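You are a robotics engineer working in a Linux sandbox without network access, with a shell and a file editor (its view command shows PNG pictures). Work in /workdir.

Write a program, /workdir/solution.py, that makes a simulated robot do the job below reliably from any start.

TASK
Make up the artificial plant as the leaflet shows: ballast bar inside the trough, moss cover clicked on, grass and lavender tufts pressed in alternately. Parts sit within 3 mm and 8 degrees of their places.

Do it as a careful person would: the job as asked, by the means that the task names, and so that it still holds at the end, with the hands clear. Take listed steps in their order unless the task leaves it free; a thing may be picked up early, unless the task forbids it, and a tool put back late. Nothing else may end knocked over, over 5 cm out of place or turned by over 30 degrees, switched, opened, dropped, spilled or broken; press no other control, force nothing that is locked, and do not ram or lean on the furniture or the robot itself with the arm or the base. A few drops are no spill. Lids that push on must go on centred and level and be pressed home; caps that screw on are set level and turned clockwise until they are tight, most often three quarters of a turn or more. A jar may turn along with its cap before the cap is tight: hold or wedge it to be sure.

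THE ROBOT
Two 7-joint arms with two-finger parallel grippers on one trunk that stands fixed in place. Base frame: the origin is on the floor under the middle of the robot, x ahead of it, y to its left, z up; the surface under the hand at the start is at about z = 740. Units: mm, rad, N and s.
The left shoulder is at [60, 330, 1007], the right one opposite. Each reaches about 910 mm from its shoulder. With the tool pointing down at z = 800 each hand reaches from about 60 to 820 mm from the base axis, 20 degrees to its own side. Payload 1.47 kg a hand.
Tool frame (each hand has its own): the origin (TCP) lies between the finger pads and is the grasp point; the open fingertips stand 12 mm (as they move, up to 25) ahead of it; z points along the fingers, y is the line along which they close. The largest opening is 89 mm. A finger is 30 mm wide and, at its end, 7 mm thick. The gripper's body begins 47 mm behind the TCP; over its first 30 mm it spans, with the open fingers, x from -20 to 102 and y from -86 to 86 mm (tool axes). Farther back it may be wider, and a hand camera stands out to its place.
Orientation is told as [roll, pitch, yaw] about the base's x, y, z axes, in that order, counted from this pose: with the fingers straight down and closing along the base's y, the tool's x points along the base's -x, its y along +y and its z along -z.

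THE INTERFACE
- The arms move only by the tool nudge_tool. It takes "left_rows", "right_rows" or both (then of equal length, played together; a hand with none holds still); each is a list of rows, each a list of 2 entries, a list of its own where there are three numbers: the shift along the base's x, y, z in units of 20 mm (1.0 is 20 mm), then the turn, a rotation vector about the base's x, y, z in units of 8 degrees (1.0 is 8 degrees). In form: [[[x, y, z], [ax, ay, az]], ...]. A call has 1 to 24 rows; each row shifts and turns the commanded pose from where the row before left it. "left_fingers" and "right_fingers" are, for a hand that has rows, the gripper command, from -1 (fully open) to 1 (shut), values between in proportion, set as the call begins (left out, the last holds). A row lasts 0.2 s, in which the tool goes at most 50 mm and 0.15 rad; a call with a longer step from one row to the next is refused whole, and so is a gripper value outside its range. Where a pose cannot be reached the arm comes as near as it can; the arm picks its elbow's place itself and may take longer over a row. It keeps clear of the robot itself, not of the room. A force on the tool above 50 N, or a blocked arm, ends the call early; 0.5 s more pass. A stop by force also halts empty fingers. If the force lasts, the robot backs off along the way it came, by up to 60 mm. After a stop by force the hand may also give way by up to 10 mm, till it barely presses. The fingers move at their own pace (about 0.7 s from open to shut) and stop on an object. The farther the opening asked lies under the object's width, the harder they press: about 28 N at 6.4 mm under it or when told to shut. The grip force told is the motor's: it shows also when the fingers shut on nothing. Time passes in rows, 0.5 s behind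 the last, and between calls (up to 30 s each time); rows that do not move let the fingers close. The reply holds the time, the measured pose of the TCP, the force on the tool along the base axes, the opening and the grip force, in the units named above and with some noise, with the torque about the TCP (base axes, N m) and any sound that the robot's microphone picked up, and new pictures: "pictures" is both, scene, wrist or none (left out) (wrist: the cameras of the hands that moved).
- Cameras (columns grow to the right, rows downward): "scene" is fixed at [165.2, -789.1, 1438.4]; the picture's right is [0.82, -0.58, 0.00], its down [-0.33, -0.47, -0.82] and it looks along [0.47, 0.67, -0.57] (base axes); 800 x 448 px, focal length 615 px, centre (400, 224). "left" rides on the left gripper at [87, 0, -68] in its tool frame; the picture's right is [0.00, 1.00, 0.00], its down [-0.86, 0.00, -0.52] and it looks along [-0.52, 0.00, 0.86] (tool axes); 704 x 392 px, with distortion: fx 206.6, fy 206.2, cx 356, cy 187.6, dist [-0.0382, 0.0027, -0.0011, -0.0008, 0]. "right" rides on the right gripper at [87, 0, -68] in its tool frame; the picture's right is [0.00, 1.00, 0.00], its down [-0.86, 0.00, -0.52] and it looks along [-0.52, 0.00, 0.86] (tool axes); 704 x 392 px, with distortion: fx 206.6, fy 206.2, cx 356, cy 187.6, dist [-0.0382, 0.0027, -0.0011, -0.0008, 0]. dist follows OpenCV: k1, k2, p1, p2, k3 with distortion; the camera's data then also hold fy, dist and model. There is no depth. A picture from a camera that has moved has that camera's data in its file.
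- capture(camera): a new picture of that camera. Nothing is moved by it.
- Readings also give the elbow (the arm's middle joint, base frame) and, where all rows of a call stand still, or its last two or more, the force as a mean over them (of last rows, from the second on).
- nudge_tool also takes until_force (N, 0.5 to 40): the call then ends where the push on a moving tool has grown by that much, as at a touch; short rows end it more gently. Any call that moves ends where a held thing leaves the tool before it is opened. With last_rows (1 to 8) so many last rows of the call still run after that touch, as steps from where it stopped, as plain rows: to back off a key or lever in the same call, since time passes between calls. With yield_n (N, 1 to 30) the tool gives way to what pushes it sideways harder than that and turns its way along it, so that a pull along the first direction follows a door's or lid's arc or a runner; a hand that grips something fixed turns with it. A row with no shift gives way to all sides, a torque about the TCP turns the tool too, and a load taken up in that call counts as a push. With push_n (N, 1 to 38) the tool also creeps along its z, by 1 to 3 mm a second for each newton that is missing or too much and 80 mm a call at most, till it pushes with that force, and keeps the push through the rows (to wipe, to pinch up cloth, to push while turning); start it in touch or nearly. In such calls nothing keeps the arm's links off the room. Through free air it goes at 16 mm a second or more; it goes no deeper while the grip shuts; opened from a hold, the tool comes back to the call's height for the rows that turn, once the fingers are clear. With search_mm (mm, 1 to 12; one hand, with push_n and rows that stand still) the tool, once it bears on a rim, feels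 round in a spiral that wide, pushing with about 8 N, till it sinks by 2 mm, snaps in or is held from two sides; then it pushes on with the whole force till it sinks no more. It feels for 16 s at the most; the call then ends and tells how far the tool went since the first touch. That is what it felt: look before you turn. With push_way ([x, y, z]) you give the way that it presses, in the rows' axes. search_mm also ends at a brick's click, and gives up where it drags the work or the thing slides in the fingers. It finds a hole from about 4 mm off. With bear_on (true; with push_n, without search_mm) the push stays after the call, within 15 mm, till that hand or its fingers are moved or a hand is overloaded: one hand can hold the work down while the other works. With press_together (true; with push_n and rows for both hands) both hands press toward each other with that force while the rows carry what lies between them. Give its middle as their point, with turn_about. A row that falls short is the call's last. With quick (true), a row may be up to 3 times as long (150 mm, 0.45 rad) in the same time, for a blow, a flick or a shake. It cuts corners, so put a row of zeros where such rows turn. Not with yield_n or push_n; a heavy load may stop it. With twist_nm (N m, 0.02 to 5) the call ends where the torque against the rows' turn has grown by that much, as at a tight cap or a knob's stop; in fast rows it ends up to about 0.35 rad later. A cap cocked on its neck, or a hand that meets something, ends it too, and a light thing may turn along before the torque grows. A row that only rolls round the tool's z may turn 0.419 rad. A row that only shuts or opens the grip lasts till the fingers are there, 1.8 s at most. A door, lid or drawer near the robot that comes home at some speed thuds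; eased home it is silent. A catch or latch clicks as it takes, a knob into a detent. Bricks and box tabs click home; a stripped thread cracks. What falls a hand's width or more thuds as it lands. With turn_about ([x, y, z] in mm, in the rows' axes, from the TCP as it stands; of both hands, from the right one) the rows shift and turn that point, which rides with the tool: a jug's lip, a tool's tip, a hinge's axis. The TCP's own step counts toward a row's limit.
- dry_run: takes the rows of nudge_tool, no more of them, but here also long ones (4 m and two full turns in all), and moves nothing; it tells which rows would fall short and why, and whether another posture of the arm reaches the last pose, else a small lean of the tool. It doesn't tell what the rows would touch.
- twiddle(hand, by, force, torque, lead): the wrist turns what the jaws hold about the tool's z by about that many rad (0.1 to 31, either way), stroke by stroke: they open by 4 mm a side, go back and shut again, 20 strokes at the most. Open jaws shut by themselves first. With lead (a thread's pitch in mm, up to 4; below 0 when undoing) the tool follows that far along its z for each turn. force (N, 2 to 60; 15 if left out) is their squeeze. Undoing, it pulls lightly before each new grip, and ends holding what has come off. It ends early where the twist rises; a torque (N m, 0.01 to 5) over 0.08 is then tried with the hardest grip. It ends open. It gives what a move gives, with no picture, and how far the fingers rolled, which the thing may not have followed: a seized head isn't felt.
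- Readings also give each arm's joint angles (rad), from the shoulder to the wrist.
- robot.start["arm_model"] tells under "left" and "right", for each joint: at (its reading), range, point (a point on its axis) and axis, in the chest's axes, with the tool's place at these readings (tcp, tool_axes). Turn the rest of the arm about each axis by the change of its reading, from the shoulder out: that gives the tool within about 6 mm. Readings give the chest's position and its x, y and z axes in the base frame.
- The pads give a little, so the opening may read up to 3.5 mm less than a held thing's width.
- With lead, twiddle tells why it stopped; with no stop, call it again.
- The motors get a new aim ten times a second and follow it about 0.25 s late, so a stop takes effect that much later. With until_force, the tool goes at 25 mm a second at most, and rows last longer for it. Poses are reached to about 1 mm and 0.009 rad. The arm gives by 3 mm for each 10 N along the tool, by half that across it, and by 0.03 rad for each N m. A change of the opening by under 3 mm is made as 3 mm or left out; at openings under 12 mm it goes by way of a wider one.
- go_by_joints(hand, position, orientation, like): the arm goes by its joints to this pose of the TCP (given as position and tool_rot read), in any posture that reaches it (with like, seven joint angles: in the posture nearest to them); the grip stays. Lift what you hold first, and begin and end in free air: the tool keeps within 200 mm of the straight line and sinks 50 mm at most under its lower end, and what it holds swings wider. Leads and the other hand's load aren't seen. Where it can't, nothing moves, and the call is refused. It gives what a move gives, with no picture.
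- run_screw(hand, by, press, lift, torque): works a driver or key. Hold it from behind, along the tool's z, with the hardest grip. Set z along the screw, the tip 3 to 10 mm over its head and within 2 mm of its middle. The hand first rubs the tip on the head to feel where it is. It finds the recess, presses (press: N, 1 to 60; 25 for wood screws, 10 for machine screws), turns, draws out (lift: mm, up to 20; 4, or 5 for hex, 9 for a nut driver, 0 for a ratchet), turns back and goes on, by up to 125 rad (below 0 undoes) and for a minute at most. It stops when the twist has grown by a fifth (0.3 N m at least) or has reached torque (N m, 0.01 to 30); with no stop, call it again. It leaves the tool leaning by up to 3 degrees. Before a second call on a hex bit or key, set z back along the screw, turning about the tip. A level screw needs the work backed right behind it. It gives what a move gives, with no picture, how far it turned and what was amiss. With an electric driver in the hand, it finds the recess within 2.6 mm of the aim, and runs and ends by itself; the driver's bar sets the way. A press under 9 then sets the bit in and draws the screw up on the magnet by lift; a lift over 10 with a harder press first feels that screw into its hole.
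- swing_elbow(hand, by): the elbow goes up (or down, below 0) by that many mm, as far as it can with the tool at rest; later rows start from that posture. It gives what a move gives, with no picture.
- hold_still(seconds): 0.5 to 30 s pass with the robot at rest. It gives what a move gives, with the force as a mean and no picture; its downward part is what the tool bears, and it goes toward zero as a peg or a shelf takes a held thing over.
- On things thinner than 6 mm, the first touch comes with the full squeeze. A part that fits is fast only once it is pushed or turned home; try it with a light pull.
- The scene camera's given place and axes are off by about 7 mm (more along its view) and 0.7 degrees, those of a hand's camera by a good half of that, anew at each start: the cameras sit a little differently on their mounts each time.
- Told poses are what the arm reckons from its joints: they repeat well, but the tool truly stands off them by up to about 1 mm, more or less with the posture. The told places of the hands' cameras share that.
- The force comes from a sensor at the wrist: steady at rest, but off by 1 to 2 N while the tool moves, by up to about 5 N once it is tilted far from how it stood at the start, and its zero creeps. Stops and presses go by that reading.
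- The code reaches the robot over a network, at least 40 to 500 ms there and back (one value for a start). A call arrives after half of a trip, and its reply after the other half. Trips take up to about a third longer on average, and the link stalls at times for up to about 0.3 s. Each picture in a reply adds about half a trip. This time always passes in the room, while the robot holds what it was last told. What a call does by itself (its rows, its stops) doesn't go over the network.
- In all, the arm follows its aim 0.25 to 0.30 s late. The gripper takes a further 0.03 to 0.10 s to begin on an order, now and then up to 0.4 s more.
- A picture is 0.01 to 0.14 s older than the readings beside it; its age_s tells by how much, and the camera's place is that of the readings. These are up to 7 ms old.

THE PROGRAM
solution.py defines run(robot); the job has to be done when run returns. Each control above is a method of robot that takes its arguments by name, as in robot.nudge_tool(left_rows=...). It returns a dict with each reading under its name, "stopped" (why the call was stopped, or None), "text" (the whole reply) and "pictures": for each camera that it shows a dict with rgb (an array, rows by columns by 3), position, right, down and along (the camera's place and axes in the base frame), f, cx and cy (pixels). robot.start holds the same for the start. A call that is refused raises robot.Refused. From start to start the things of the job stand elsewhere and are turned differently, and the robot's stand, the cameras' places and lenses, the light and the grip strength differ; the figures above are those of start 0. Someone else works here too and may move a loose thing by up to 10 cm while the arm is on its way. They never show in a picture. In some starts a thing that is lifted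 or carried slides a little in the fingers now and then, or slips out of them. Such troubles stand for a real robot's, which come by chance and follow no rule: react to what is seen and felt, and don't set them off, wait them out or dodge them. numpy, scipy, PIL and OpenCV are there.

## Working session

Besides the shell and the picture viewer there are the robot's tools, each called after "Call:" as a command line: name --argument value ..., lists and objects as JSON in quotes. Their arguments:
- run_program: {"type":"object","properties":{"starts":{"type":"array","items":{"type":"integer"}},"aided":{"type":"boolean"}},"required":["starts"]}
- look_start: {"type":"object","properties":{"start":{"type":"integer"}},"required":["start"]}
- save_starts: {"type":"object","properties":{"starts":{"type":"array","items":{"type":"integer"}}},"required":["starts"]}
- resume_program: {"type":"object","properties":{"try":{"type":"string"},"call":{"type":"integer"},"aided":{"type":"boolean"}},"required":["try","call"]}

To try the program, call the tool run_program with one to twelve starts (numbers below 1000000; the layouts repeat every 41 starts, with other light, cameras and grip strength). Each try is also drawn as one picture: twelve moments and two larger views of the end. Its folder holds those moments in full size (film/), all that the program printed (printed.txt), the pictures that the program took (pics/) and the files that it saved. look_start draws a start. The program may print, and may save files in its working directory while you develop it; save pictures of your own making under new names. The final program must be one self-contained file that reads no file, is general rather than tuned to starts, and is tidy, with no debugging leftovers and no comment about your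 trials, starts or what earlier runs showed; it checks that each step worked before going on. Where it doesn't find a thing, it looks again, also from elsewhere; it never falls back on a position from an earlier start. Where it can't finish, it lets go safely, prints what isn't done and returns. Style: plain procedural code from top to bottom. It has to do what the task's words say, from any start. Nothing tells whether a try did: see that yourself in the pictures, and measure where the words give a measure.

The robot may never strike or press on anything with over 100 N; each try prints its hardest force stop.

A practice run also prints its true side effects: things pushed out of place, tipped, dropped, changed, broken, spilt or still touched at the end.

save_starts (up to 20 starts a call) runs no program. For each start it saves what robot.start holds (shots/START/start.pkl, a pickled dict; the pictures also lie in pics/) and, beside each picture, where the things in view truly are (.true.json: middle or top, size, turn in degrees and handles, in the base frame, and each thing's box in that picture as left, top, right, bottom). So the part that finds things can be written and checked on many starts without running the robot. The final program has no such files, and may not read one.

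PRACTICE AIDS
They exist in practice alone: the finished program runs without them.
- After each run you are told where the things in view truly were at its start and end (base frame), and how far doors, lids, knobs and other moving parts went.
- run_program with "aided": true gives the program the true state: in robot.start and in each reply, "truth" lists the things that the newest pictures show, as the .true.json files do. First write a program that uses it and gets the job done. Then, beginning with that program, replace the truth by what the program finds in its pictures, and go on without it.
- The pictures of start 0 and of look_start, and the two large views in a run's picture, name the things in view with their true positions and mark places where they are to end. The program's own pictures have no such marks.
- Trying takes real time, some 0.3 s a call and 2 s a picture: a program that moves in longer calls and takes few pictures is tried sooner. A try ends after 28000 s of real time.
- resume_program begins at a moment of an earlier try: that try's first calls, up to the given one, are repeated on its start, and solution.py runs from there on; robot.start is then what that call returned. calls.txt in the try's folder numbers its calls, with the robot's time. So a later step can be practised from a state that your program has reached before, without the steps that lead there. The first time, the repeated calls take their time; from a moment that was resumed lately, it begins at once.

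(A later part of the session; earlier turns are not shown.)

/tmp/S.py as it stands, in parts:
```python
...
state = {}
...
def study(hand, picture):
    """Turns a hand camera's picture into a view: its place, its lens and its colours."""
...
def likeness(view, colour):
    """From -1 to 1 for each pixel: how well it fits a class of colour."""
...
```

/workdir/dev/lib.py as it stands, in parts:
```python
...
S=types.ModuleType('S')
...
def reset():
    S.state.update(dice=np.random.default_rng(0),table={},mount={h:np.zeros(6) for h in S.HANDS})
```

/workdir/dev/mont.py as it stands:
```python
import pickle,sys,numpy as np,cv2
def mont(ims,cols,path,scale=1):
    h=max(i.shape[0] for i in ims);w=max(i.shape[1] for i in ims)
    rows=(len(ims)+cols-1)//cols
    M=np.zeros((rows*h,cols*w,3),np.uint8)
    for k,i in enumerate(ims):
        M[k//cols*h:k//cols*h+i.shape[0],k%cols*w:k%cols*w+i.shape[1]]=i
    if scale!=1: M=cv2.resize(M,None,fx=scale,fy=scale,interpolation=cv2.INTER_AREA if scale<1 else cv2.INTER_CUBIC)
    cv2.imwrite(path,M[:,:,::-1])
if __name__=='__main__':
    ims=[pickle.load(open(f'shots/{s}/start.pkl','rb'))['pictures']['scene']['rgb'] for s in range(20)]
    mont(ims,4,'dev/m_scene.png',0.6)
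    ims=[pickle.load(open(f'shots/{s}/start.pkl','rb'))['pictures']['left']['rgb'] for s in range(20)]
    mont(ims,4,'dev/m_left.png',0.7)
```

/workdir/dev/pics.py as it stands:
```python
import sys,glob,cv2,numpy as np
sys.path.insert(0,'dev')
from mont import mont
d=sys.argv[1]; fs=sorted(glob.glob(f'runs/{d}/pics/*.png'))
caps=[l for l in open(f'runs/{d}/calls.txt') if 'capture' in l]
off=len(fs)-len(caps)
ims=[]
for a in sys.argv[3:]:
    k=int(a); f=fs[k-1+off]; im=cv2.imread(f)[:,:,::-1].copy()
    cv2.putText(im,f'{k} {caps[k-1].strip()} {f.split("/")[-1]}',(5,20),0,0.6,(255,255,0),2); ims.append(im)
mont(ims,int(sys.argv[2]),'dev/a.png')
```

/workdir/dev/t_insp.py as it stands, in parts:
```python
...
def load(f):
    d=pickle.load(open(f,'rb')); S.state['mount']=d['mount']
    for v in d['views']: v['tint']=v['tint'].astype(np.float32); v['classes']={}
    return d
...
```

View /workdir/dev/a.png

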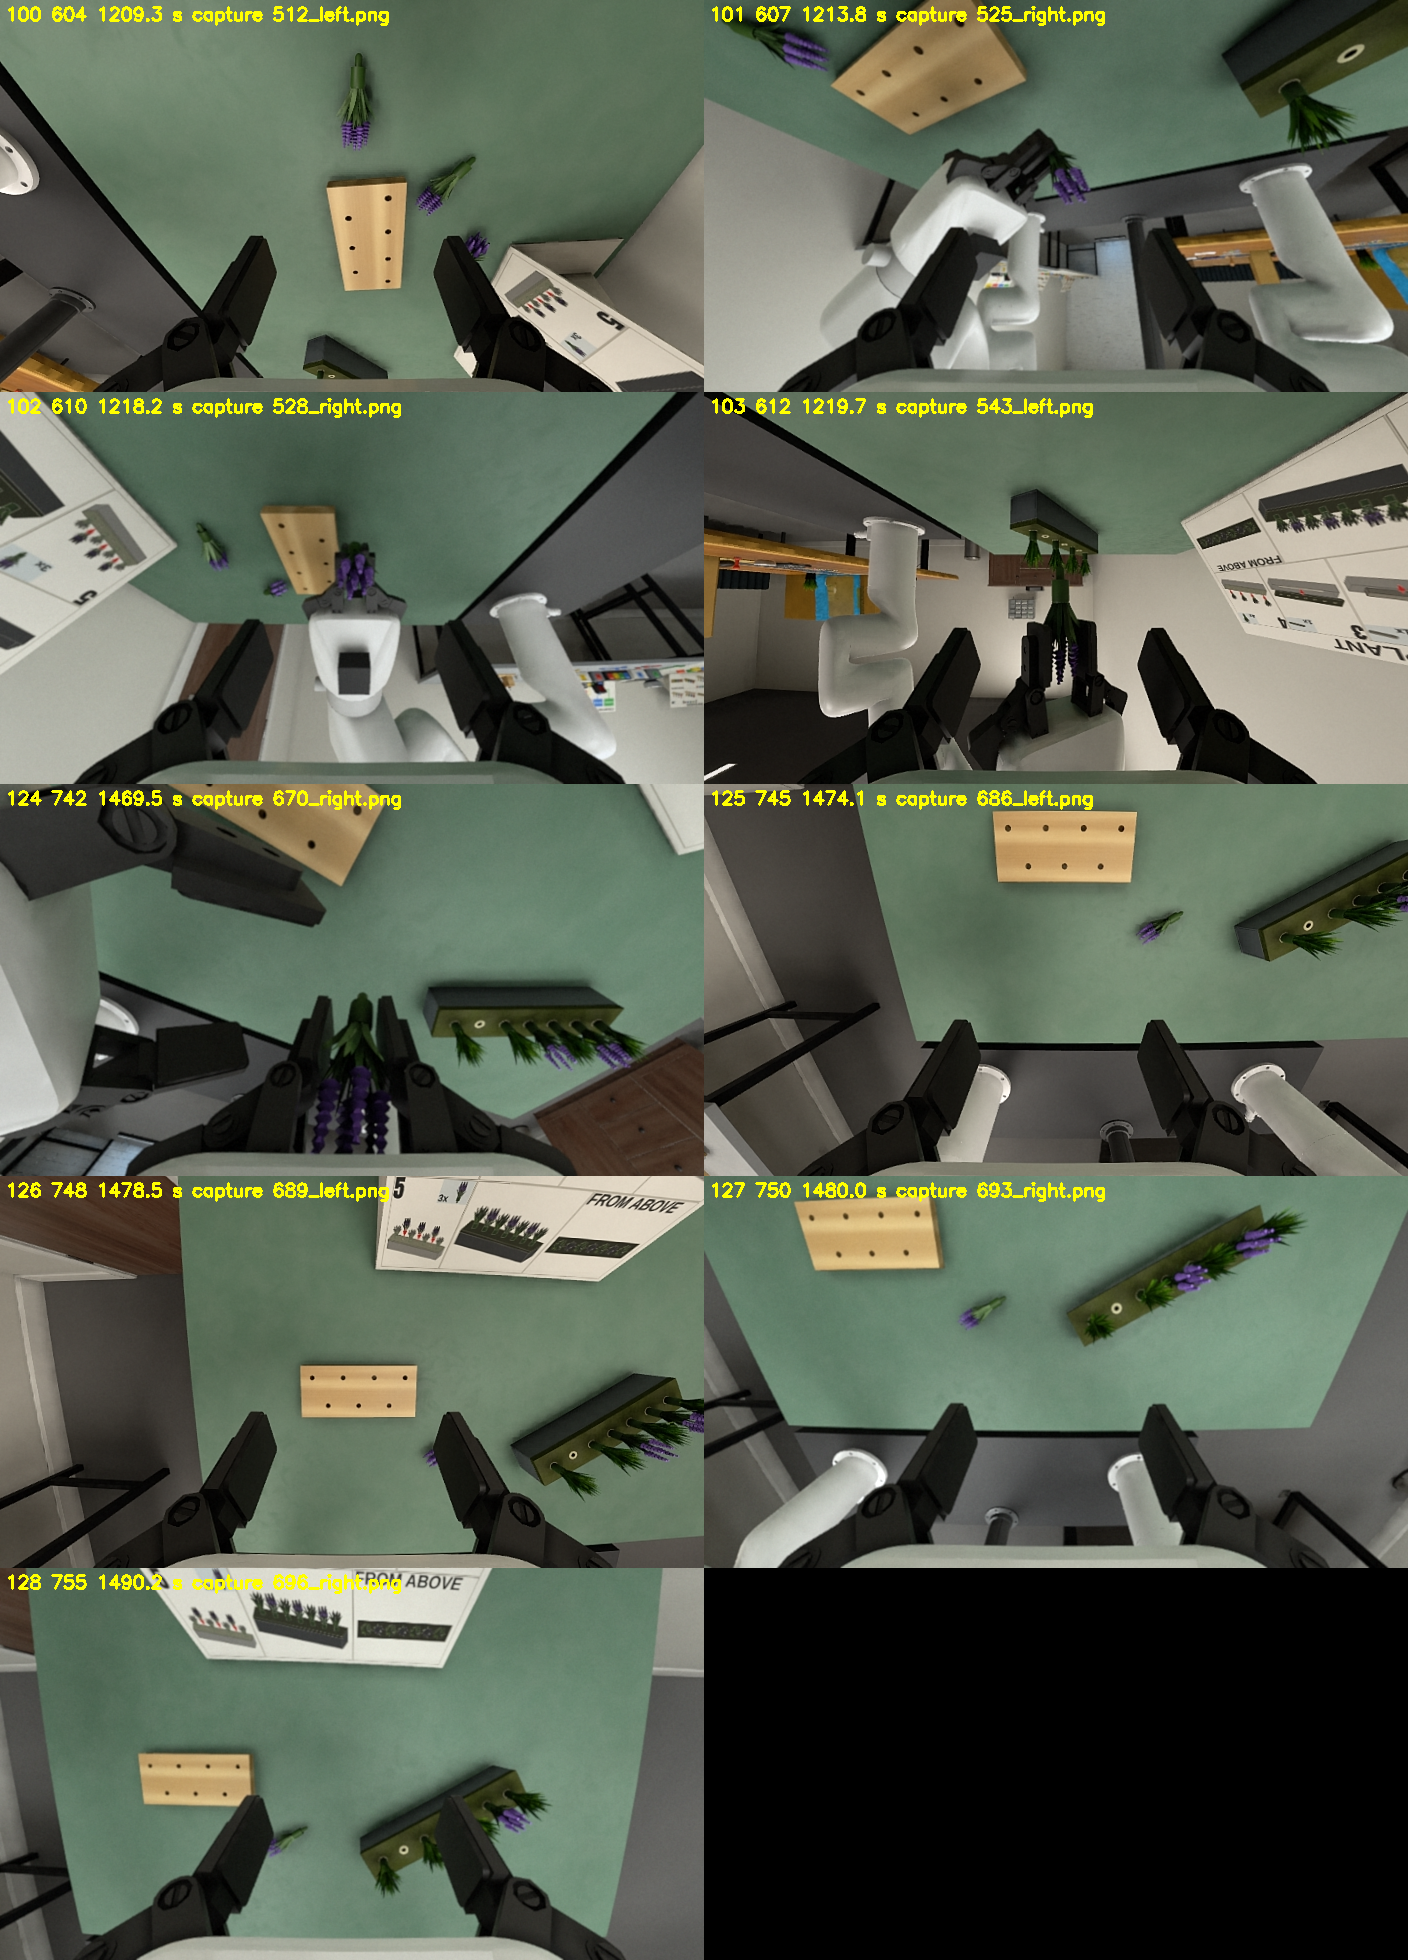

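```bash
cd /workdir && ls runs/024_start103/pics/*.png | wc -l; grep -c capture runs/024_start103/calls.txt; ls runs/024_start103/pics/*.png | head -5;  ls runs/024_start103/pics/*.png | tail -12; sed -i 's/fs=sorted(glob.glob(f.runs\/{d}\/pics\/\*.png.))/fs=sorted(glob.glob(f"runs\/{d}\/pics\/*.png"),key=lambda f:int(f.split("\/")[-1].split("_")[0]))/' dev/pics.py; cat dev/pics.py | head -5
```

```text
183
180
runs/024_start103/pics/000_left.png
runs/024_start103/pics/000_right.png
runs/024_start103/pics/000_scene.png
runs/024_start103/pics/006_left.png
runs/024_start103/pics/010_left.png
runs/024_start103/pics/935_right.png
runs/024_start103/pics/939_right.png
runs/024_start103/pics/942_right.png
runs/024_start103/pics/954_left.png
runs/024_start103/pics/957_left.png
runs/024_start103/pics/961_right.png
runs/024_start103/pics/964_right.png
runs/024_start103/pics/976_left.png
runs/024_start103/pics/979_left.png
runs/024_start103/pics/983_right.png
runs/024_start103/pics/986_right.png
runs/024_start103/pics/998_left.png
import sys,glob,cv2,numpy as np
sys.path.insert(0,'dev')
from mont import mont
d=sys.argv[1]; fs=sorted(glob.glob(f"runs/{d}/pics/*.png"),key=lambda f:int(f.split("/")[-1].split("_")[0]))
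caps=[l for l in open(f'runs/{d}/calls.txt') if 'capture' in l]
```

```bash
cd /workdir && python3 dev/pics.py 024_start103 2 100 101 102 103 124 125 126 127 128
```

```text
(no output)
```

View /workdir/dev/a.png

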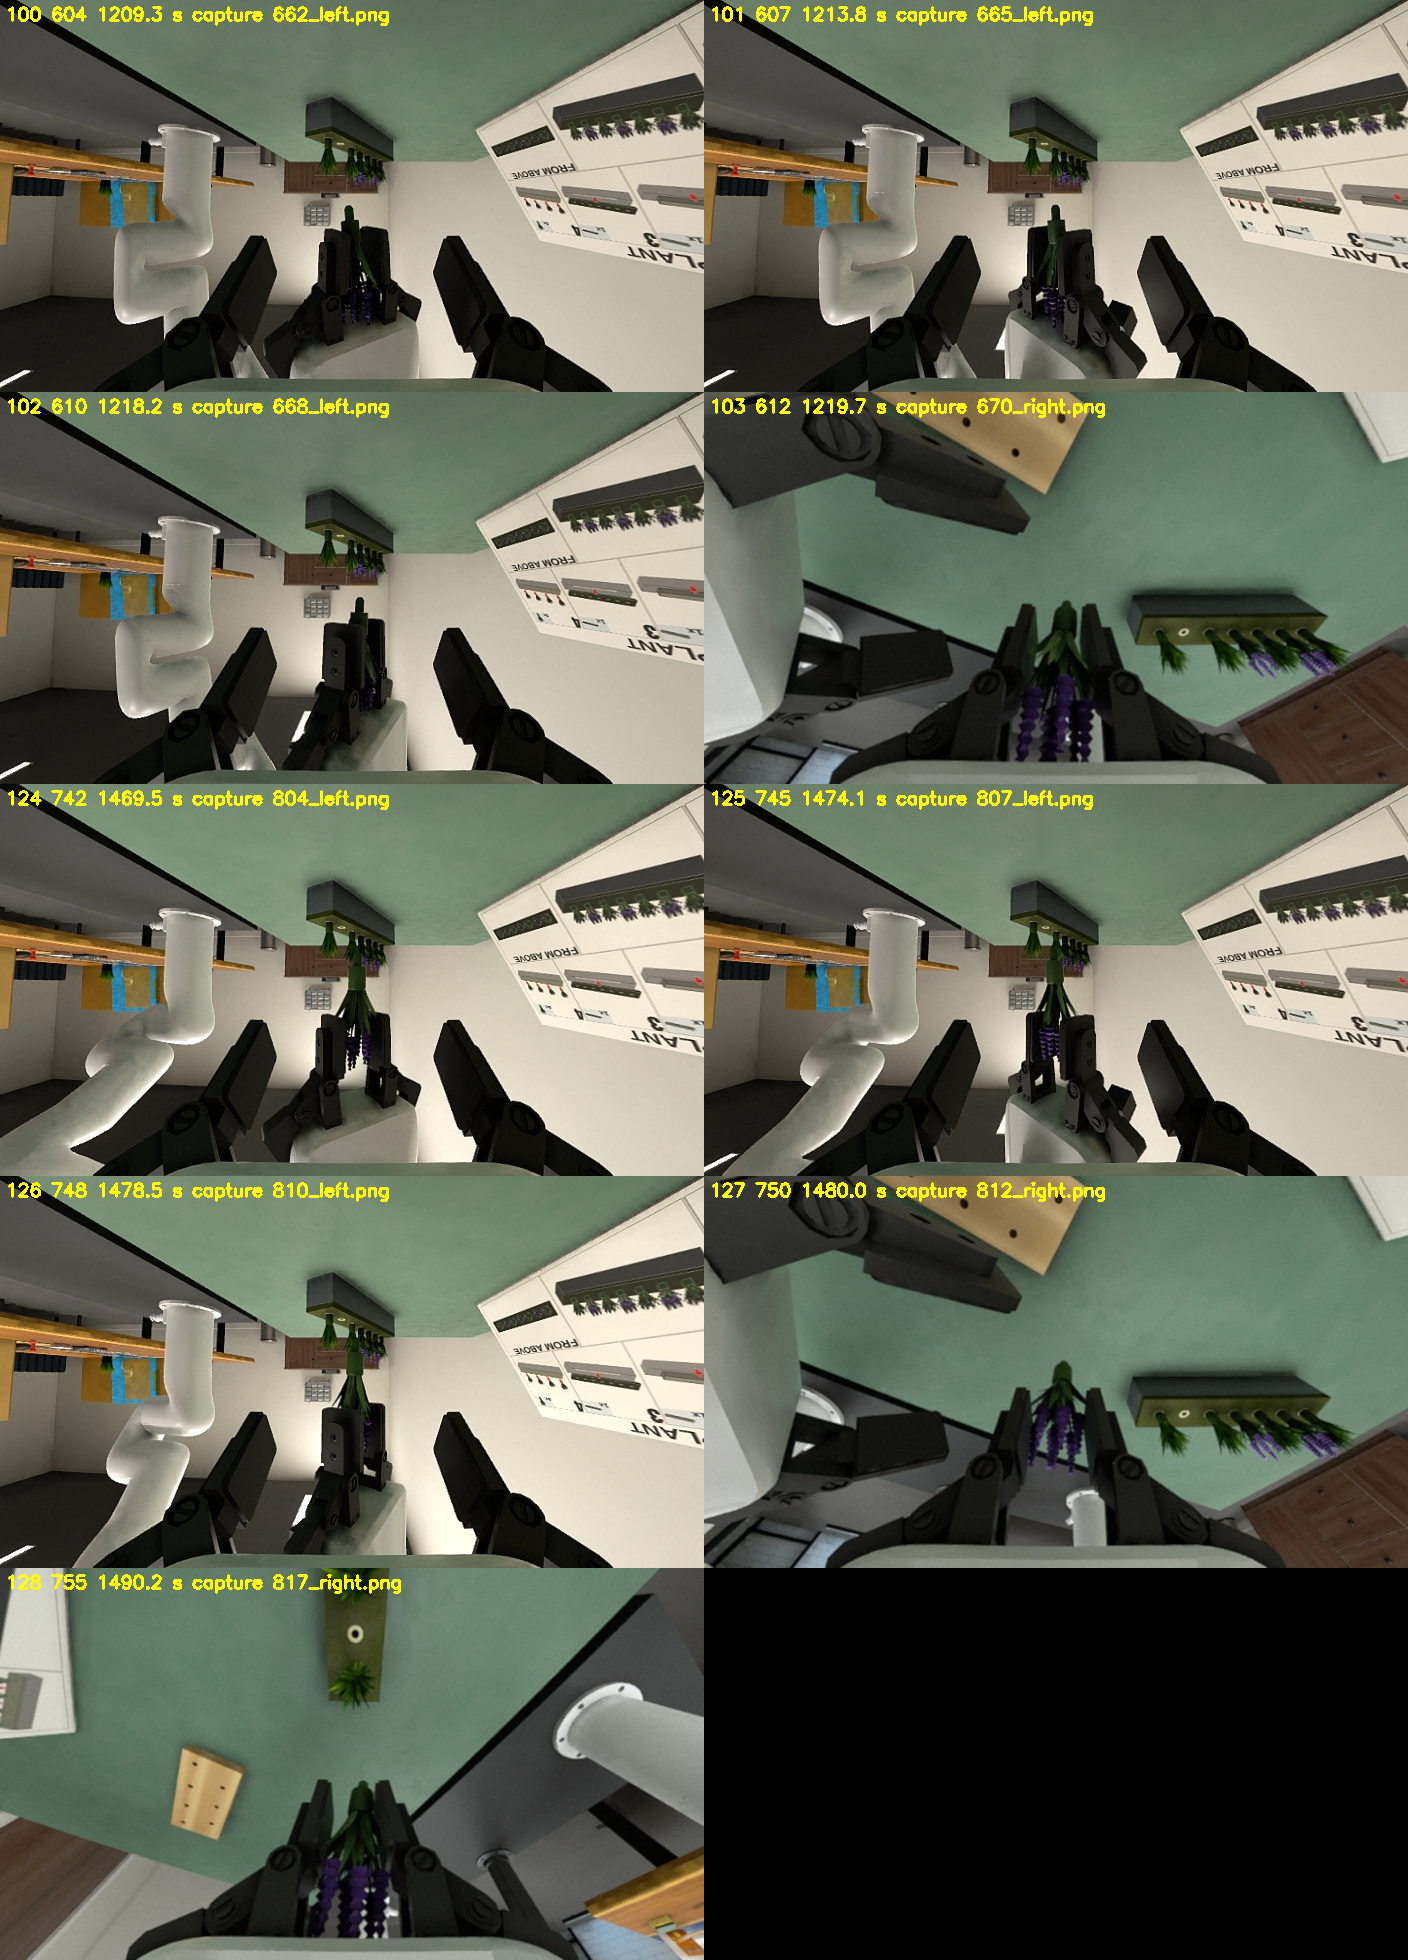

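```bash
cd /workdir && sed -n '20,36p;104,120p' runs/024_start101/notes.txt | cut -c1-420; cat dev/data.py dev/lib.py dev/x_sweep.py dev/debug.py
```

```text
88 box <trough [576.9 115.2 790. ] h166.4> 1.00
88 measure right <trough [576.9 115.2 790. ] h166.4> 1.00 0.91 None None
90 bar seated [ 1.05 -0.33  0.  ] [0.   0.   0.05] 1.00
90 STEP click_cover_on () 0
92 box <trough [576.7 115.5 790. ] h166.4> 1.00
92 measure right <trough [576.7 115.5 790. ] h166.4> 1.00 0.38 None None
98 box <cover [604.9 -67.  757. ] h15.7> 1.00
98 measure right <cover [605. -67. 757.] h15.6> 1.00 0.40 [0, 1, 2, 3, 4, 5, 6] 0.08
109 grasp right cover 58.00 [0.27 0.12 0.05]
115 in hand [ 3.24 -0.8   0.38] 0.33 1.00 [2, 3, 4, 5] 0.17
115 Setback: the cover has shifted in the fingers
128 put down right <cover [ 540. -120.  757.] h150.0> -0.20
161 box <cover [ 537.8 -117.3  757. ] h150.5> 0.99
161 box <trough [576.8 115.7 790. ] h166.2> 0.99
161 box <rack [647.4 348.  757. ] h90.3> 0.97
161 survey <leaflet [920.3 102.5 871.7] h84.0> <cover [ 537.8 -117.3  757. ] h150.5> <trough [576.8 115.7 790. ] h166.2> <rack [647.4 348.  757. ] h90.3> <l [812.  399.8 752.2] h176 s10 q0.42> <l [587. 298. 764.] h-170 s-10 q0.51> <g [444.  288.9 752.2] h-139 s10 q0.41> <g [429.4 449.5 752. ] h14 s10 q0.41> <g [765.2 171.4 752.1] h57 s9 q0.39> <g [622.  542.2 752.1] h-84 s9 q0.36> <l [724.8 258.5 760.8] h8 s-16 q0.26
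161 STEP click_cover_on () 1
722 socket 6 [0.24 0.14 0.  ] [5, 6] 0.04
732 feel [ 1.5  -1.33  0.08] [ 2.37 -1.12 -2.45]
734   pushed [ 2.83 -0.38 -2.01]
739 feel [0.19 0.92 0.03] [-0.52  0.85  0.5 ]
741   pushed [-0.63  0.62  8.5 ]
744 press 17 ['heard: snap'] [503.4  99.6 857.6] [-2.5, -4.3, 16.6]
750 STEP plant (1,) 0
750 chosen <l [561.  320.  790.4] h172 s12 q0.29> left True 0.61 34
763 examine <l [589.1 299.8 760.2] h-174 s-16 q1.84>
778 grasp left lavender 14.10 [ 0.39 -0.4  -0.21]
779 Setback: there is no room for the hands to meet
793 put down left <l [460.7 300.  760.1] h180 s-10 q1.84> -4.53
820 box <planter [561.7   3.1 799.5] h120.2> 0.76
820 box <rack [649.  348.1 757. ] h89.0> 0.91
820 survey <leaflet [920.5 101.2 871.7] h87.0> <planter [561.7  -0.6 799.5] h120.7> <rack [649.  348.1 757. ] h89.0> <l [468.1 303.2 752.2] h179 s10 q0.68> <l [812.2 403.9 751.8] h175 s9 q0.42> <l [727.5 260.1 759.8] h1 s-7 q0.27> <g [ 621.5 -101.1  832. ] h0 s90 q0.00> <g [581.7 -34.1 832. ] h0 s90 q0.00> <g [541.8  32.9 832. ] h0 s90 q0.00> <g [501.9 100.  832. ] h0 s90 q0.00>
820 STEP plant (1,) 1
820 chosen <l [468.1 303.2 752.2] h179 s10 q0.68> left True 1.43 34
import pickle,cv2,numpy as np,glob,os
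RUNS=sorted(glob.glob('/workdir/runs/01[45]_*'))
def load_run(r):
    D=pickle.load(open(f'{r}/data.pkl','rb'))
    for c in D['log']:
        c['rgb']=cv2.imdecode(c['rgb'],1)
        for k in ('position','right','down','along','dist'): c[k]=np.array(c[k],float)
    D['name']=os.path.basename(r); D['truth']=[t for t in D['truth'] if 'yaw' in t]
    return D
import glob,sys,types
S=types.ModuleType('S')
def build(pattern='/workdir/src/*.py'):
    return ''.join(open(f).read() for f in sorted(glob.glob(pattern)))
open('/tmp/S.py','w').write(build()+open('/workdir/dev/debug.py').read())
sys.path.insert(0,'/tmp')
import os; cwd=os.getcwd(); os.chdir("/tmp"); import S; os.chdir(cwd); S.NOTES=sys.stdout
import numpy as np
def reset():
    S.state.update(dice=np.random.default_rng(0),table={},mount={h:np.zeros(6) for h in S.HANDS})

def run(robot):
    global find_tufts
    begin(robot)
    state["parts"] = ["planter"]
    planter = {"kind": "planter", "origin": np.array([537., -279, 799.5]), "axes": frame(UP, level(-30 * DEG))}
    state["things"]["planter"] = planter
    p0, axes = pose("right")
    nudge("right", 30 * UP)
    axes = planter["axes"] @ hand_down(0.0, 35 * DEG)
    move("right", on(planter, (-60, 52, 80)), axes)
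    move("right", on(planter, (-60, 52, 32)), axes, step=3, until_force=3)
    set_fingers("right", 50); nudge("right", 120 * UP)
    for _ in range(2):
        t = true_tuft("right"); note(t)
        c = within(planter, np.array(t[1]))
        axes = planter["axes"] @ hand_down(0.0)
        move("right", on(planter, (c[0], c[1] + 50, 80)), axes, opening=0)
        move("right", on(planter, (c[0], c[1] + 50, -30)), axes)
        move("right", on(planter, (c[0], 66, -30)), axes, step=3, until_force=4)
        nudge("right", 150 * UP)
    t = true_tuft("right"); note(t, within(planter, np.array(t[1])))
    set_fingers("right", OPEN)
    survey(); calibrate("right", "planter"); calibrate("left", "planter"); survey()
    state["tufts"] = [min(state["tufts"], key=lambda k: np.linalg.norm(along(k, 45.) - t[1]))]
    ft = find_tufts
    find_tufts = lambda *a, **k: [u for u in ft(*a, **k) if np.linalg.norm(along(u, 45.) - t[1]) < 170 and u["kind"] == "grass"]
    persist(plant, 0)


import pickle, time
np.set_printoptions(precision=2, suppress=True, linewidth=200)
KEPT = []
NOTES = open("notes.txt", "w")
def note(*items):
    print(f"{state['reading']['time']:.0f}", *[f"{i:.2f}" if isinstance(i, float) else i for i in items], file=NOTES, flush=True)
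def show(t):
    if t["kind"] in KINDS:
        return f"<{t['kind'][0]} {along(t,45.).round(1)} h{bearing(t['axes'][:,0])/DEG:.0f} s{slope(t)/DEG:.0f} q{t.get('score',0):.2f}>"
    return f"<{t['kind']} {t['origin'].round(1)} h{bearing(t['axes'][:,0])/DEG:.1f}>"
def keep(tag, **data):
    if "views" in data:
        data["views"] = [dict(v, classes={}, tint=v["tint"].astype(np.float16)) for v in data["views"]]
    KEPT.append(1)
    data.update(tag=tag, mount=dict(state["mount"]), truth=state["reading"].get("truth"))
    if len(KEPT) <= 8:
        pickle.dump(data, open(f"keep_{len(KEPT):02d}_{tag}.pkl", "wb"))
def true_tuft(hand, camera=None):
    if "truth" not in state["reading"]: return None
    r = state["robot"].capture(camera=camera or hand)
    p, a = pose(hand)
    ts = sorted([t for t in r.get("truth", []) if "tuft" in t["name"] and "rack" not in t["name"]], key=lambda t: np.linalg.norm(p - t["centre"]))
    if not ts: return None
    t = ts[0]
    return t["name"][0], t["centre"], t["yaw"], t["tilt"], (np.array(t["centre"]) - p) @ a, gap(hand), state["reading"][hand + "_gripper_force"]
```

```bash
cd /workdir && sed -n '52,66p;128,142p' runs/024_start100/notes.txt | cut -c1-360; grep -h "feel\|pushed" runs/024_start10[0-7]/notes.txt | wc -l;  grep -c "feel" runs/024_start10[0-7]/notes.txt; grep -h "inspect" runs/024_start10[0-7]/notes.txt | awk '{print}' | cut -c1-70 | column -c 200
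```

```text
248 survey <leaflet [820.5 -53.2 871.7] h93.0> <planter [ 500.4 -241.2  799.5] h90.0> <rack [551.6 195.6 757. ] h90.0> <g [427.4  84.4 752.3] h86 s10 q0.52> <l [ 696.3 -128.3  759.9] h-102 s11 q0.52> <g [358.9 223.  751.8] h-60 s11 q0.50> <g [357.2 123.4 752.3] h-172 s10 q0.48> <g [483.7 213.2 752. ] h-111 s10 q0.46> <l [578.  225.2 797.6] h-101 s83 q0.30> <
248 STEP plant (0,) 0
248 chosen <g [357.2 123.4 752.3] h-172 s10 q0.48> left True 1.39 34
259 examine <g [449.6 103.2 761.6] h-175 s-19 q0.63> <g [358.4 221.7 751.9] h-57 s11 q0.59> <g [354.  119.2 753.6] h-167 s11 q1.52>
272 grasp left grass 14.10 [0.64 0.98 0.85]
289 offered [475.8  40.5 845.6] -10.30 13.59 <g [476.    8.  851.5] h-89 s41 q0.51> None
302 offered [475.5  41.  911. ] 13.59 9.19 <g [476.1  12.6 929.7] h-89 s69 q0.55> None
314 received 68.00 32.30 [1.8, 0.3, 0.0]
334 stopped stopped in row 7 (right hand): the held thing left the tool; the commanded  0.00 [474.6   5.2 940.1]
334 Setback: the grass slipped out of the right hand
366 box <planter [ 502.1 -240.6  799.5] h90.3> 0.87
366 box <rack [550.9 194.6 757. ] h89.8> 0.93
366 survey <leaflet [820.5 -53.2 871.7] h93.0> <planter [ 501.2 -240.2  799.5] h90.5> <rack [550.9 194.6 757. ] h89.8> <g [510.5 -26.3 752.2] h-22 s10 q0.47> <g [483.  213.1 751.7] h-111 s9 q0.42> <g [427.9  87.5 752.1] h84 s9 q0.42> <g [358.5 223.  751.8] h-60 s9 q0.37> <l [ 696.1 -133.4  752. ] h-99 s10 q0.36> <l [520.6 311.6 763.6] h77 s-15 q0.41> <l [577
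366 STEP plant (0,) 1
366 chosen <g [510.5 -26.3 752.2] h-22 s10 q0.47> left True 1.34 34
915   pushed [-0.12 -1.6  13.4 ]
918 press 17 ['heard: snap'] [ 501.  -121.8  854.3] [-5.2, -2.0, 15.5]
923 STEP plant (1,) 0
923 chosen <l [520.6 311.6 763.6] h77 s-15 q0.41> left True 0.28 34
935 examine <l [521.7 311.6 765.3] h76 s-13 q1.51> <l [555.  210.7 815.6] h34 s4 q0.27>
948 grasp left lavender 14.80 [-0.39  0.08 -0.26]
971 offered [475.2  40.8 875. ] 13.67 15.25 <l [475.2  10.1 896.4] h-90 s63 q0.43> None
984 received 67.00 31.50 [-0.7, 0.7, -0.2]
996 stopped stopped in row 21 (right hand): the held thing left the tool; the commanded 0.00 [475.7   0.4 947.8]
996 Setback: the lavender slipped out of the right hand
1030 box <planter [ 501.8 -243.2  799.5] h91.0> 0.78
1030 box <rack [551.7 197.6 757. ] h89.8> 0.97
1030 survey <leaflet [820.5 -53.2 871.7] h93.0> <planter [ 502.9 -239.7  799.5] h90.1> <rack [551.7 197.6 757. ] h89.8> <l [ 695.  -130.4  758.1] h-101 s12 q0.44> <l [502.4 -12.1 752.2] h-81 s9 q0.40> <l [577.2 224.3 797.1] h-155 s86 q0.26> <g [ 503.1 -356.7  832. ] h0 s90 q0.00> <g [ 503.  -278.7  832. ] h0 s90 q0.00> <g [ 502.8 -200.7  832. ] h0 s90 q0.00>
1030 STEP plant (1,) 1
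1030 chosen <l [502.4 -12.1 752.2] h-81 s9 q0.40> left True 1.51 34
140
runs/024_start100/notes.txt:16
runs/024_start101/notes.txt:11
runs/024_start102/notes.txt:14
runs/024_start103/notes.txt:7
runs/024_start104/notes.txt:14
runs/024_start105/notes.txt:8
runs/024_start106/notes.txt:8
runs/024_start107/notes.txt:15bash: column: command not found
```

```bash
cd /workdir && cat > dev/runviews.py <<'E'
import glob,json,cv2,numpy as np,re
from lib import S,reset
def pics(run):
    fs=sorted(glob.glob(f"/workdir/runs/{run}/pics/*.png"),key=lambda f:int(f.split("/")[-1].split("_")[0]))[3:]
    caps=[float(l.split()[1]) for l in open(f'/workdir/runs/{run}/calls.txt') if 'capture' in l]
    return list(zip(caps,fs))
def view(f):
    j=json.load(open(f[:-4]+'.json')); hand=f[:-4].split('_')[-1]
    j['rgb']=cv2.imread(f)[:,:,::-1]
    return S.study(hand,j)
def prime(run):
    reset()
    P=pics(run)
    for t,f in P[:4]: view(f)
    for l in open(f'/workdir/runs/{run}/notes.txt'):
        m=re.match(r'\d+ calibrate (\w+) \[(.*?)\]',l)
        if m: S.state['mount'][m[1]]=np.array(m[2].split(),float)
    return P
E
cat runs/024_start103/pics/812_right.json; grep calibrate runs/024_start103/notes.txt | cut -c1-200
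```

```text
{"position": [545.7, 42.8, 1025.7], "right": [0.4945, -0.8692, -0.0022], "down": [-0.7442, -0.4247, 0.5157], "along": [-0.4492, -0.2534, -0.8568], "f": 206.6, "cx": 356.0, "cy": 187.6, "fy": 206.2, "dist": [-0.0382, 0.0027, -0.0011, -0.0008, 0], "model": "radial", "age_s": 0.045}27 STEP calibrate ('right', 'cover') 0
49 calibrate right [ 1.21  1.72  4.77 -0.   -0.   -0.  ] 19 0.09 <cover [ 561.2 -326.8  757. ] h2.7>
178 STEP calibrate ('left', 'planter') 0
200 calibrate left [ 1.04 -3.65  2.6  -0.   -0.   -0.  ] 19 0.09 <planter [ 481.3 -300.4  799.5] h120.1>
```

```bash
cd /workdir && cat > dev/t_slide.py <<'E'
import sys,re,glob,os
from runviews import *
from mont import mont
ims=[]
for run in sorted(os.path.basename(r) for r in glob.glob('/workdir/runs/024_*')):
    P=prime(run); L=open(f'/workdir/runs/{run}/notes.txt').read().splitlines()
    kind=None;last=None
    for l in L:
        w=l.split()
        if w[1]=='grasp': kind=w[3]
        if w[1]=='inspect': last=[f for t,f in P if t<=float(w[0])+.5 and 'right' in f][-1]
        if w[1]=='socket':
            f=[f for t,f in P if t<=float(w[0])+.6 and 'right' in f][-1]
            a,b=view(last),view(f)
            A,B=(S.likeness(v,kind)[190:372,325:388] for v in (a,b))
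            m=cv2.erode((A>0.5).astype(np.uint8),np.ones((3,3)))>0
            lost=m&(B<-0.3)
            rows=lambda x:x.sum()
            ta=np.argmax((A[:,20:43]>0).sum(1)>3)
            print(run,w[0],kind,'n',m.sum(),'lost',lost.sum(),'top',lost[:50].sum(),m[:50].sum(), 'tiprow',ta+190, 'own',(cv2.erode((B>0.5).astype(np.uint8),np.ones((3,3)))>0).__and__(A<-0.3)[70:].sum())
            if run.endswith(('103','104')): ims.append(np.hstack([cv2.imread(x)[180:380,310:402,::-1] for x in (last,f)]))
mont(ims,5,'/workdir/dev/a.png',1.6)
E
cd dev && python3 t_slide.py
```

```text
024_start100 464 grass n 2441 lost 18 top 0 808 tiprow 195 own 247
024_start100 575 grass n 1971 lost 152 top 24 756 tiprow 196 own 64
024_start100 578 grass n 1971 lost 147 top 23 756 tiprow 196 own 44
024_start100 580 grass n 1971 lost 367 top 33 756 tiprow 196 own 41
024_start100 729 grass n 2381 lost 245 top 0 843 tiprow 194 own 40
024_start100 731 grass n 2381 lost 262 top 3 843 tiprow 194 own 30
024_start100 901 grass n 2521 lost 45 top 0 872 tiprow 196 own 3
024_start100 903 grass n 2521 lost 66 top 0 872 tiprow 196 own 121
024_start100 1121 lavender n 2457 lost 17 top 6 840 tiprow 190 own 4
024_start100 1296 lavender n 2371 lost 0 top 0 821 tiprow 190 own 0
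024_start100 1472 lavender n 2620 lost 39 top 0 697 tiprow 193 own 15
024_start100 1475 lavender n 2620 lost 56 top 4 697 tiprow 193 own 6
024_start101 371 grass n 2551 lost 114 top 0 1004 tiprow 190 own 242
024_start101 486 grass n 2367 lost 79 top 0 1083 tiprow 190 own 0
024_start101 601 grass n 2171 lost 45 top 0 839 tiprow 190 own 6
024_start101 722 grass n 2070 lost 68 top 0 968 tiprow 190 own 2
024_start101 912 lavender n 2672 lost 62 top 0 995 tiprow 190 own 2
024_start101 1034 lavender n 2740 lost 43 top 0 965 tiprow 190 own 0
024_start101 1195 lavender n 2650 lost 55 top 0 1035 tiprow 190 own 0
024_start102 272 grass n 2634 lost 34 top 0 719 tiprow 197 own 414
024_start102 392 grass n 2267 lost 0 top 0 676 tiprow 200 own 0
024_start102 497 grass n 2537 lost 130 top 0 604 tiprow 202 own 37
024_start102 661 grass n 2601 lost 0 top 0 651 tiprow 200 own 0
024_start102 768 lavender n 2689 lost 20 top 0 798 tiprow 192 own 29
024_start102 874 lavender n 2682 lost 23 top 0 665 tiprow 197 own 11
024_start102 1019 lavender n 2827 lost 37 top 0 723 tiprow 198 own 8
024_start103 318 grass n 2619 lost 0 top 0 979 tiprow 191 own 0
024_start103 432 grass n 2460 lost 53 top 0 1031 tiprow 191 own 14
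024_start103 584 grass n 2699 lost 0 top 0 1047 tiprow 190 own 0
024_start103 880 grass n 2812 lost 121 top 7 1048 tiprow 190 own 37
024_start103 995 lavender n 3060 lost 77 top 0 1014 tiprow 190 own 0
024_start103 1111 lavender n 3275 lost 80 top 0 915 tiprow 190 own 5
024_start103 1490 lavender n 2106 lost 975 top 634 920 tiprow 190 own 2952
024_start104 307 grass n 2347 lost 15 top 0 1097 tiprow 190 own 0
024_start104 409 grass n 2659 lost 83 top 5 1016 tiprow 190 own 3
024_start104 510 grass n 2044 lost 52 top 15 1117 tiprow 190 own 0
024_start104 647 grass n 2649 lost 40 top 0 979 tiprow 192 own 38
024_start104 752 lavender n 2543 lost 36 top 0 970 tiprow 190 own 2
024_start104 888 lavender n 2671 lost 14 top 0 975 tiprow 190 own 50
024_start104 990 lavender n 2572 lost 8 top 0 887 tiprow 190 own 21
024_start105 267 grass n 2565 lost 37 top 0 568 tiprow 204 own 32
024_start105 369 grass n 2373 lost 32 top 0 529 tiprow 204 own 0
024_start105 472 grass n 2449 lost 16 top 0 565 tiprow 204 own 0
024_start105 584 grass n 2460 lost 32 top 0 500 tiprow 205 own 8
024_start105 690 lavender n 2761 lost 5 top 0 648 tiprow 199 own 13
024_start105 832 lavender n 2560 lost 21 top 0 683 tiprow 199 own 1
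024_start105 972 lavender n 2620 lost 26 top 0 636 tiprow 200 own 1
024_start106 252 grass n 2677 lost 331 top 3 1054 tiprow 190 own 1
024_start106 350 grass n 2764 lost 367 top 0 846 tiprow 194 own 0
024_start106 454 grass n 2528 lost 200 top 0 1126 tiprow 191 own 0
024_start106 456 grass n 2528 lost 196 top 0 1126 tiprow 191 own 0
024_start106 599 grass n 2520 lost 88 top 0 1100 tiprow 193 own 13
024_start106 705 lavender n 2404 lost 11 top 0 721 tiprow 190 own 0
024_start106 807 lavender n 2620 lost 64 top 1 865 tiprow 190 own 0
024_start106 946 lavender n 2550 lost 185 top 6 834 tiprow 190 own 0
024_start107 252 grass n 1835 lost 2 top 0 720 tiprow 198 own 10
024_start107 364 grass n 2094 lost 19 top 0 682 tiprow 199 own 9
024_start107 515 grass n 2064 lost 16 top 0 682 tiprow 201 own 1
024_start107 652 grass n 2644 lost 4 top 0 810 tiprow 198 own 17
024_start107 752 lavender n 2085 lost 14 top 0 666 tiprow 195 own 14
024_start107 856 lavender n 2367 lost 61 top 0 706 tiprow 197 own 1
024_start107 962 lavender n 2530 lost 92 top 0 785 tiprow 194 own 3
```

View /workdir/dev/a.png

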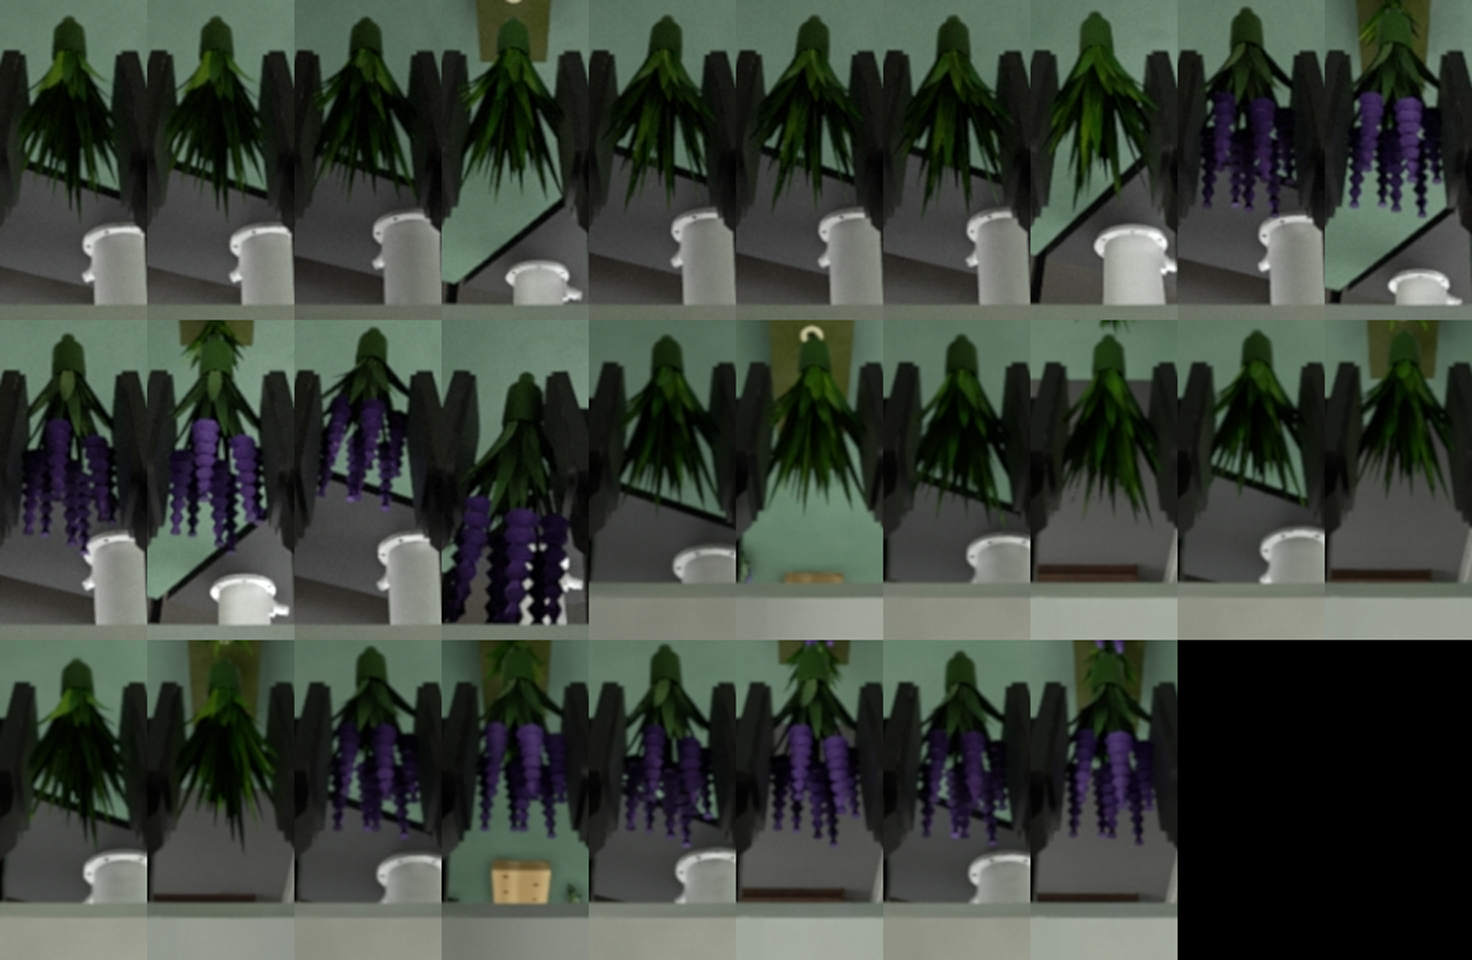

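```bash
cd /workdir && grep -H "socket" runs/024_start10[06]/notes.txt | cut -c1-120; cat > dev/t_slide.py <<'E'
import sys,re,glob,os
from runviews import *
from mont import mont
out=[];own=[]
for run in sorted(os.path.basename(r) for r in glob.glob('/workdir/runs/024_*')):
    P=prime(run); L=open(f'/workdir/runs/{run}/notes.txt').read().splitlines()
    kind=None;last=None
    M=lambda f:cv2.GaussianBlur(S.likeness(view(f),kind),(0,0),3)[215:365,335:378].ravel()
    for l in L:
        w=l.split()
        if w[1]=='grasp': kind=w[3]
        if w[1]=='inspect':
            last=[f for t,f in P if t<=float(w[0])+.5 and 'right' in f][-1]
            if run.endswith('103') and kind=='lavender': own.append((l[:40],M(last)))
        if w[1]=='socket':
            f=[f for t,f in P if t<=float(w[0])+.6 and 'right' in f][-1]
            out.append((round(np.corrcoef(M(last),M(f))[0,1],2),round(float(np.abs(M(last)-M(f)).mean()),2),run[-3:],w[0]))
print([(float(a),b,c,d) for a,b,c,d in sorted(out)[:14]])
for l,m in own: print(l,[round(float(np.corrcoef(m,n)[0,1]),2) for _,n in own],[round(float(np.abs(m-n).mean()),2) for _,n in own])
E
cd dev && python3 t_slide.py; cd ..; grep -n capture runs/024_start100/calls.txt | awk '{print NR": "$0}' | awk '$3>570 && $3<735'
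```

```text
runs/024_start100/notes.txt:464 socket 0 [-1.04 -0.62  0.  ] [0, 1, 2] 0.12
runs/024_start100/notes.txt:575 socket 2 [ 0.17 -0.47  0.  ] [0, 1, 2, 3] 0.66
runs/024_start100/notes.txt:578 socket 2 [ 0.35 -0.45  0.  ] [0, 1, 2, 3] 0.58
runs/024_start100/notes.txt:580 socket 2 [ 0.   -0.39  0.  ] [1, 2, 3] 0.07
runs/024_start100/notes.txt:729 socket 4 [0.34 0.36 0.  ] [2, 3, 4, 5] 0.56
runs/024_start100/notes.txt:731 socket 4 [0.38 0.04 0.  ] [3, 4, 5] 0.09
runs/024_start100/notes.txt:901 socket 6 [ 0.21 -0.85  0.  ] [3, 4, 5, 6] 0.85
runs/024_start100/notes.txt:903 socket 6 [ 0.24 -0.13  0.  ] [5, 6] 0.06
runs/024_start100/notes.txt:1121 socket 1 [-0.9 -0.4  0. ] [1] 0.01
runs/024_start100/notes.txt:1296 socket 3 [ 0.04 -0.4   0.  ] [3] 0.00
runs/024_start100/notes.txt:1472 socket 5 [1.04 0.39 0.  ] [3, 5] 1.53
runs/024_start100/notes.txt:1475 socket 5 [ 0.57 -0.05  0.  ] [5] 0.00
runs/024_start106/notes.txt:252 socket 0 [ 0.56 -1.99  0.  ] [0] 0.01
runs/024_start106/notes.txt:350 socket 2 [0.07 0.01 0.  ] [1, 2, 3] 0.04
runs/024_start106/notes.txt:454 socket 4 [0.24 0.34 0.  ] [2, 3, 4, 5] 0.56
runs/024_start106/notes.txt:456 socket 4 [-0.02  0.4   0.  ] [3, 4, 5] 0.05
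runs/024_start106/notes.txt:599 socket 6 [0.   0.51 0.  ] [5, 6] 0.05
runs/024_start106/notes.txt:705 socket 1 [ 0.91 -2.32  0.  ] [1] 0.02
runs/024_start106/notes.txt:807 socket 3 [0.08 0.25 0.  ] [3] 0.00
runs/024_start106/notes.txt:946 socket 5 [-0.48  0.35  0.  ] [5] 0.00
[(-0.1, 1.06, '103', '1490'), (0.86, 0.24, '100', '580'), (0.87, 0.21, '101', '371'), (0.89, 0.19, '106', '252'), (0.89, 0.25, '102', '272'), (0.9, 0.17, '106', '456'), (0.9, 0.19, '100', '731'), (0.92, 0.16, '106', '350'), (0.92, 0.17, '107', '962'), (0.93, 0.13, '100', '903'), (0.93, 0.16, '100', '575'), (0.93, 0.17, '100', '578'), (0.93, 0.2, '100', '464'), (0.94, 0.14, '100', '1475')]
985 inspect [ 3.31 -1.63 65.53] [ 1.37 - [1.0, 0.8, 0.04, 0.84, 0.77] [0.0, 0.32, 0.86, 0.29, 0.39]
1102 inspect [ 1.28 -2.14 63.18] [-0.8   [0.8, 1.0, 0.17, 0.84, 0.61] [0.32, 0.0, 0.77, 0.28, 0.52]
1221 inspect [ 4.43  5.3  36.22] [-9.96  [0.04, 0.17, 1.0, 0.1, 0.0] [0.86, 0.77, 0.0, 0.85, 1.0]
1358 inspect [ 1.71 -0.66 67.45] [-0.11  [0.84, 0.84, 0.1, 1.0, 0.7] [0.29, 0.28, 0.85, 0.0, 0.41]
1481 inspect [-4.17  3.08 77.8 ] [-4.3   [0.77, 0.61, 0.0, 0.7, 1.0] [0.39, 0.52, 1.0, 0.41, 0.0]
55: 310:310 575.2 s capture
56: 313:313 577.9 s capture
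57: 316:316 580.5 s capture
58: 328:328 605.9 s capture
59: 331:331 608.7 s capture
60: 347:347 646.1 s capture
61: 350:350 649.1 s capture
62: 362:362 676.7 s capture
63: 365:365 680.5 s capture
64: 379:379 709.5 s capture
65: 382:382 713.5 s capture
66: 385:385 717.6 s capture
67: 387:387 718.8 s capture
68: 392:392 729.0 s capture
69: 395:395 731.4 s capture
```

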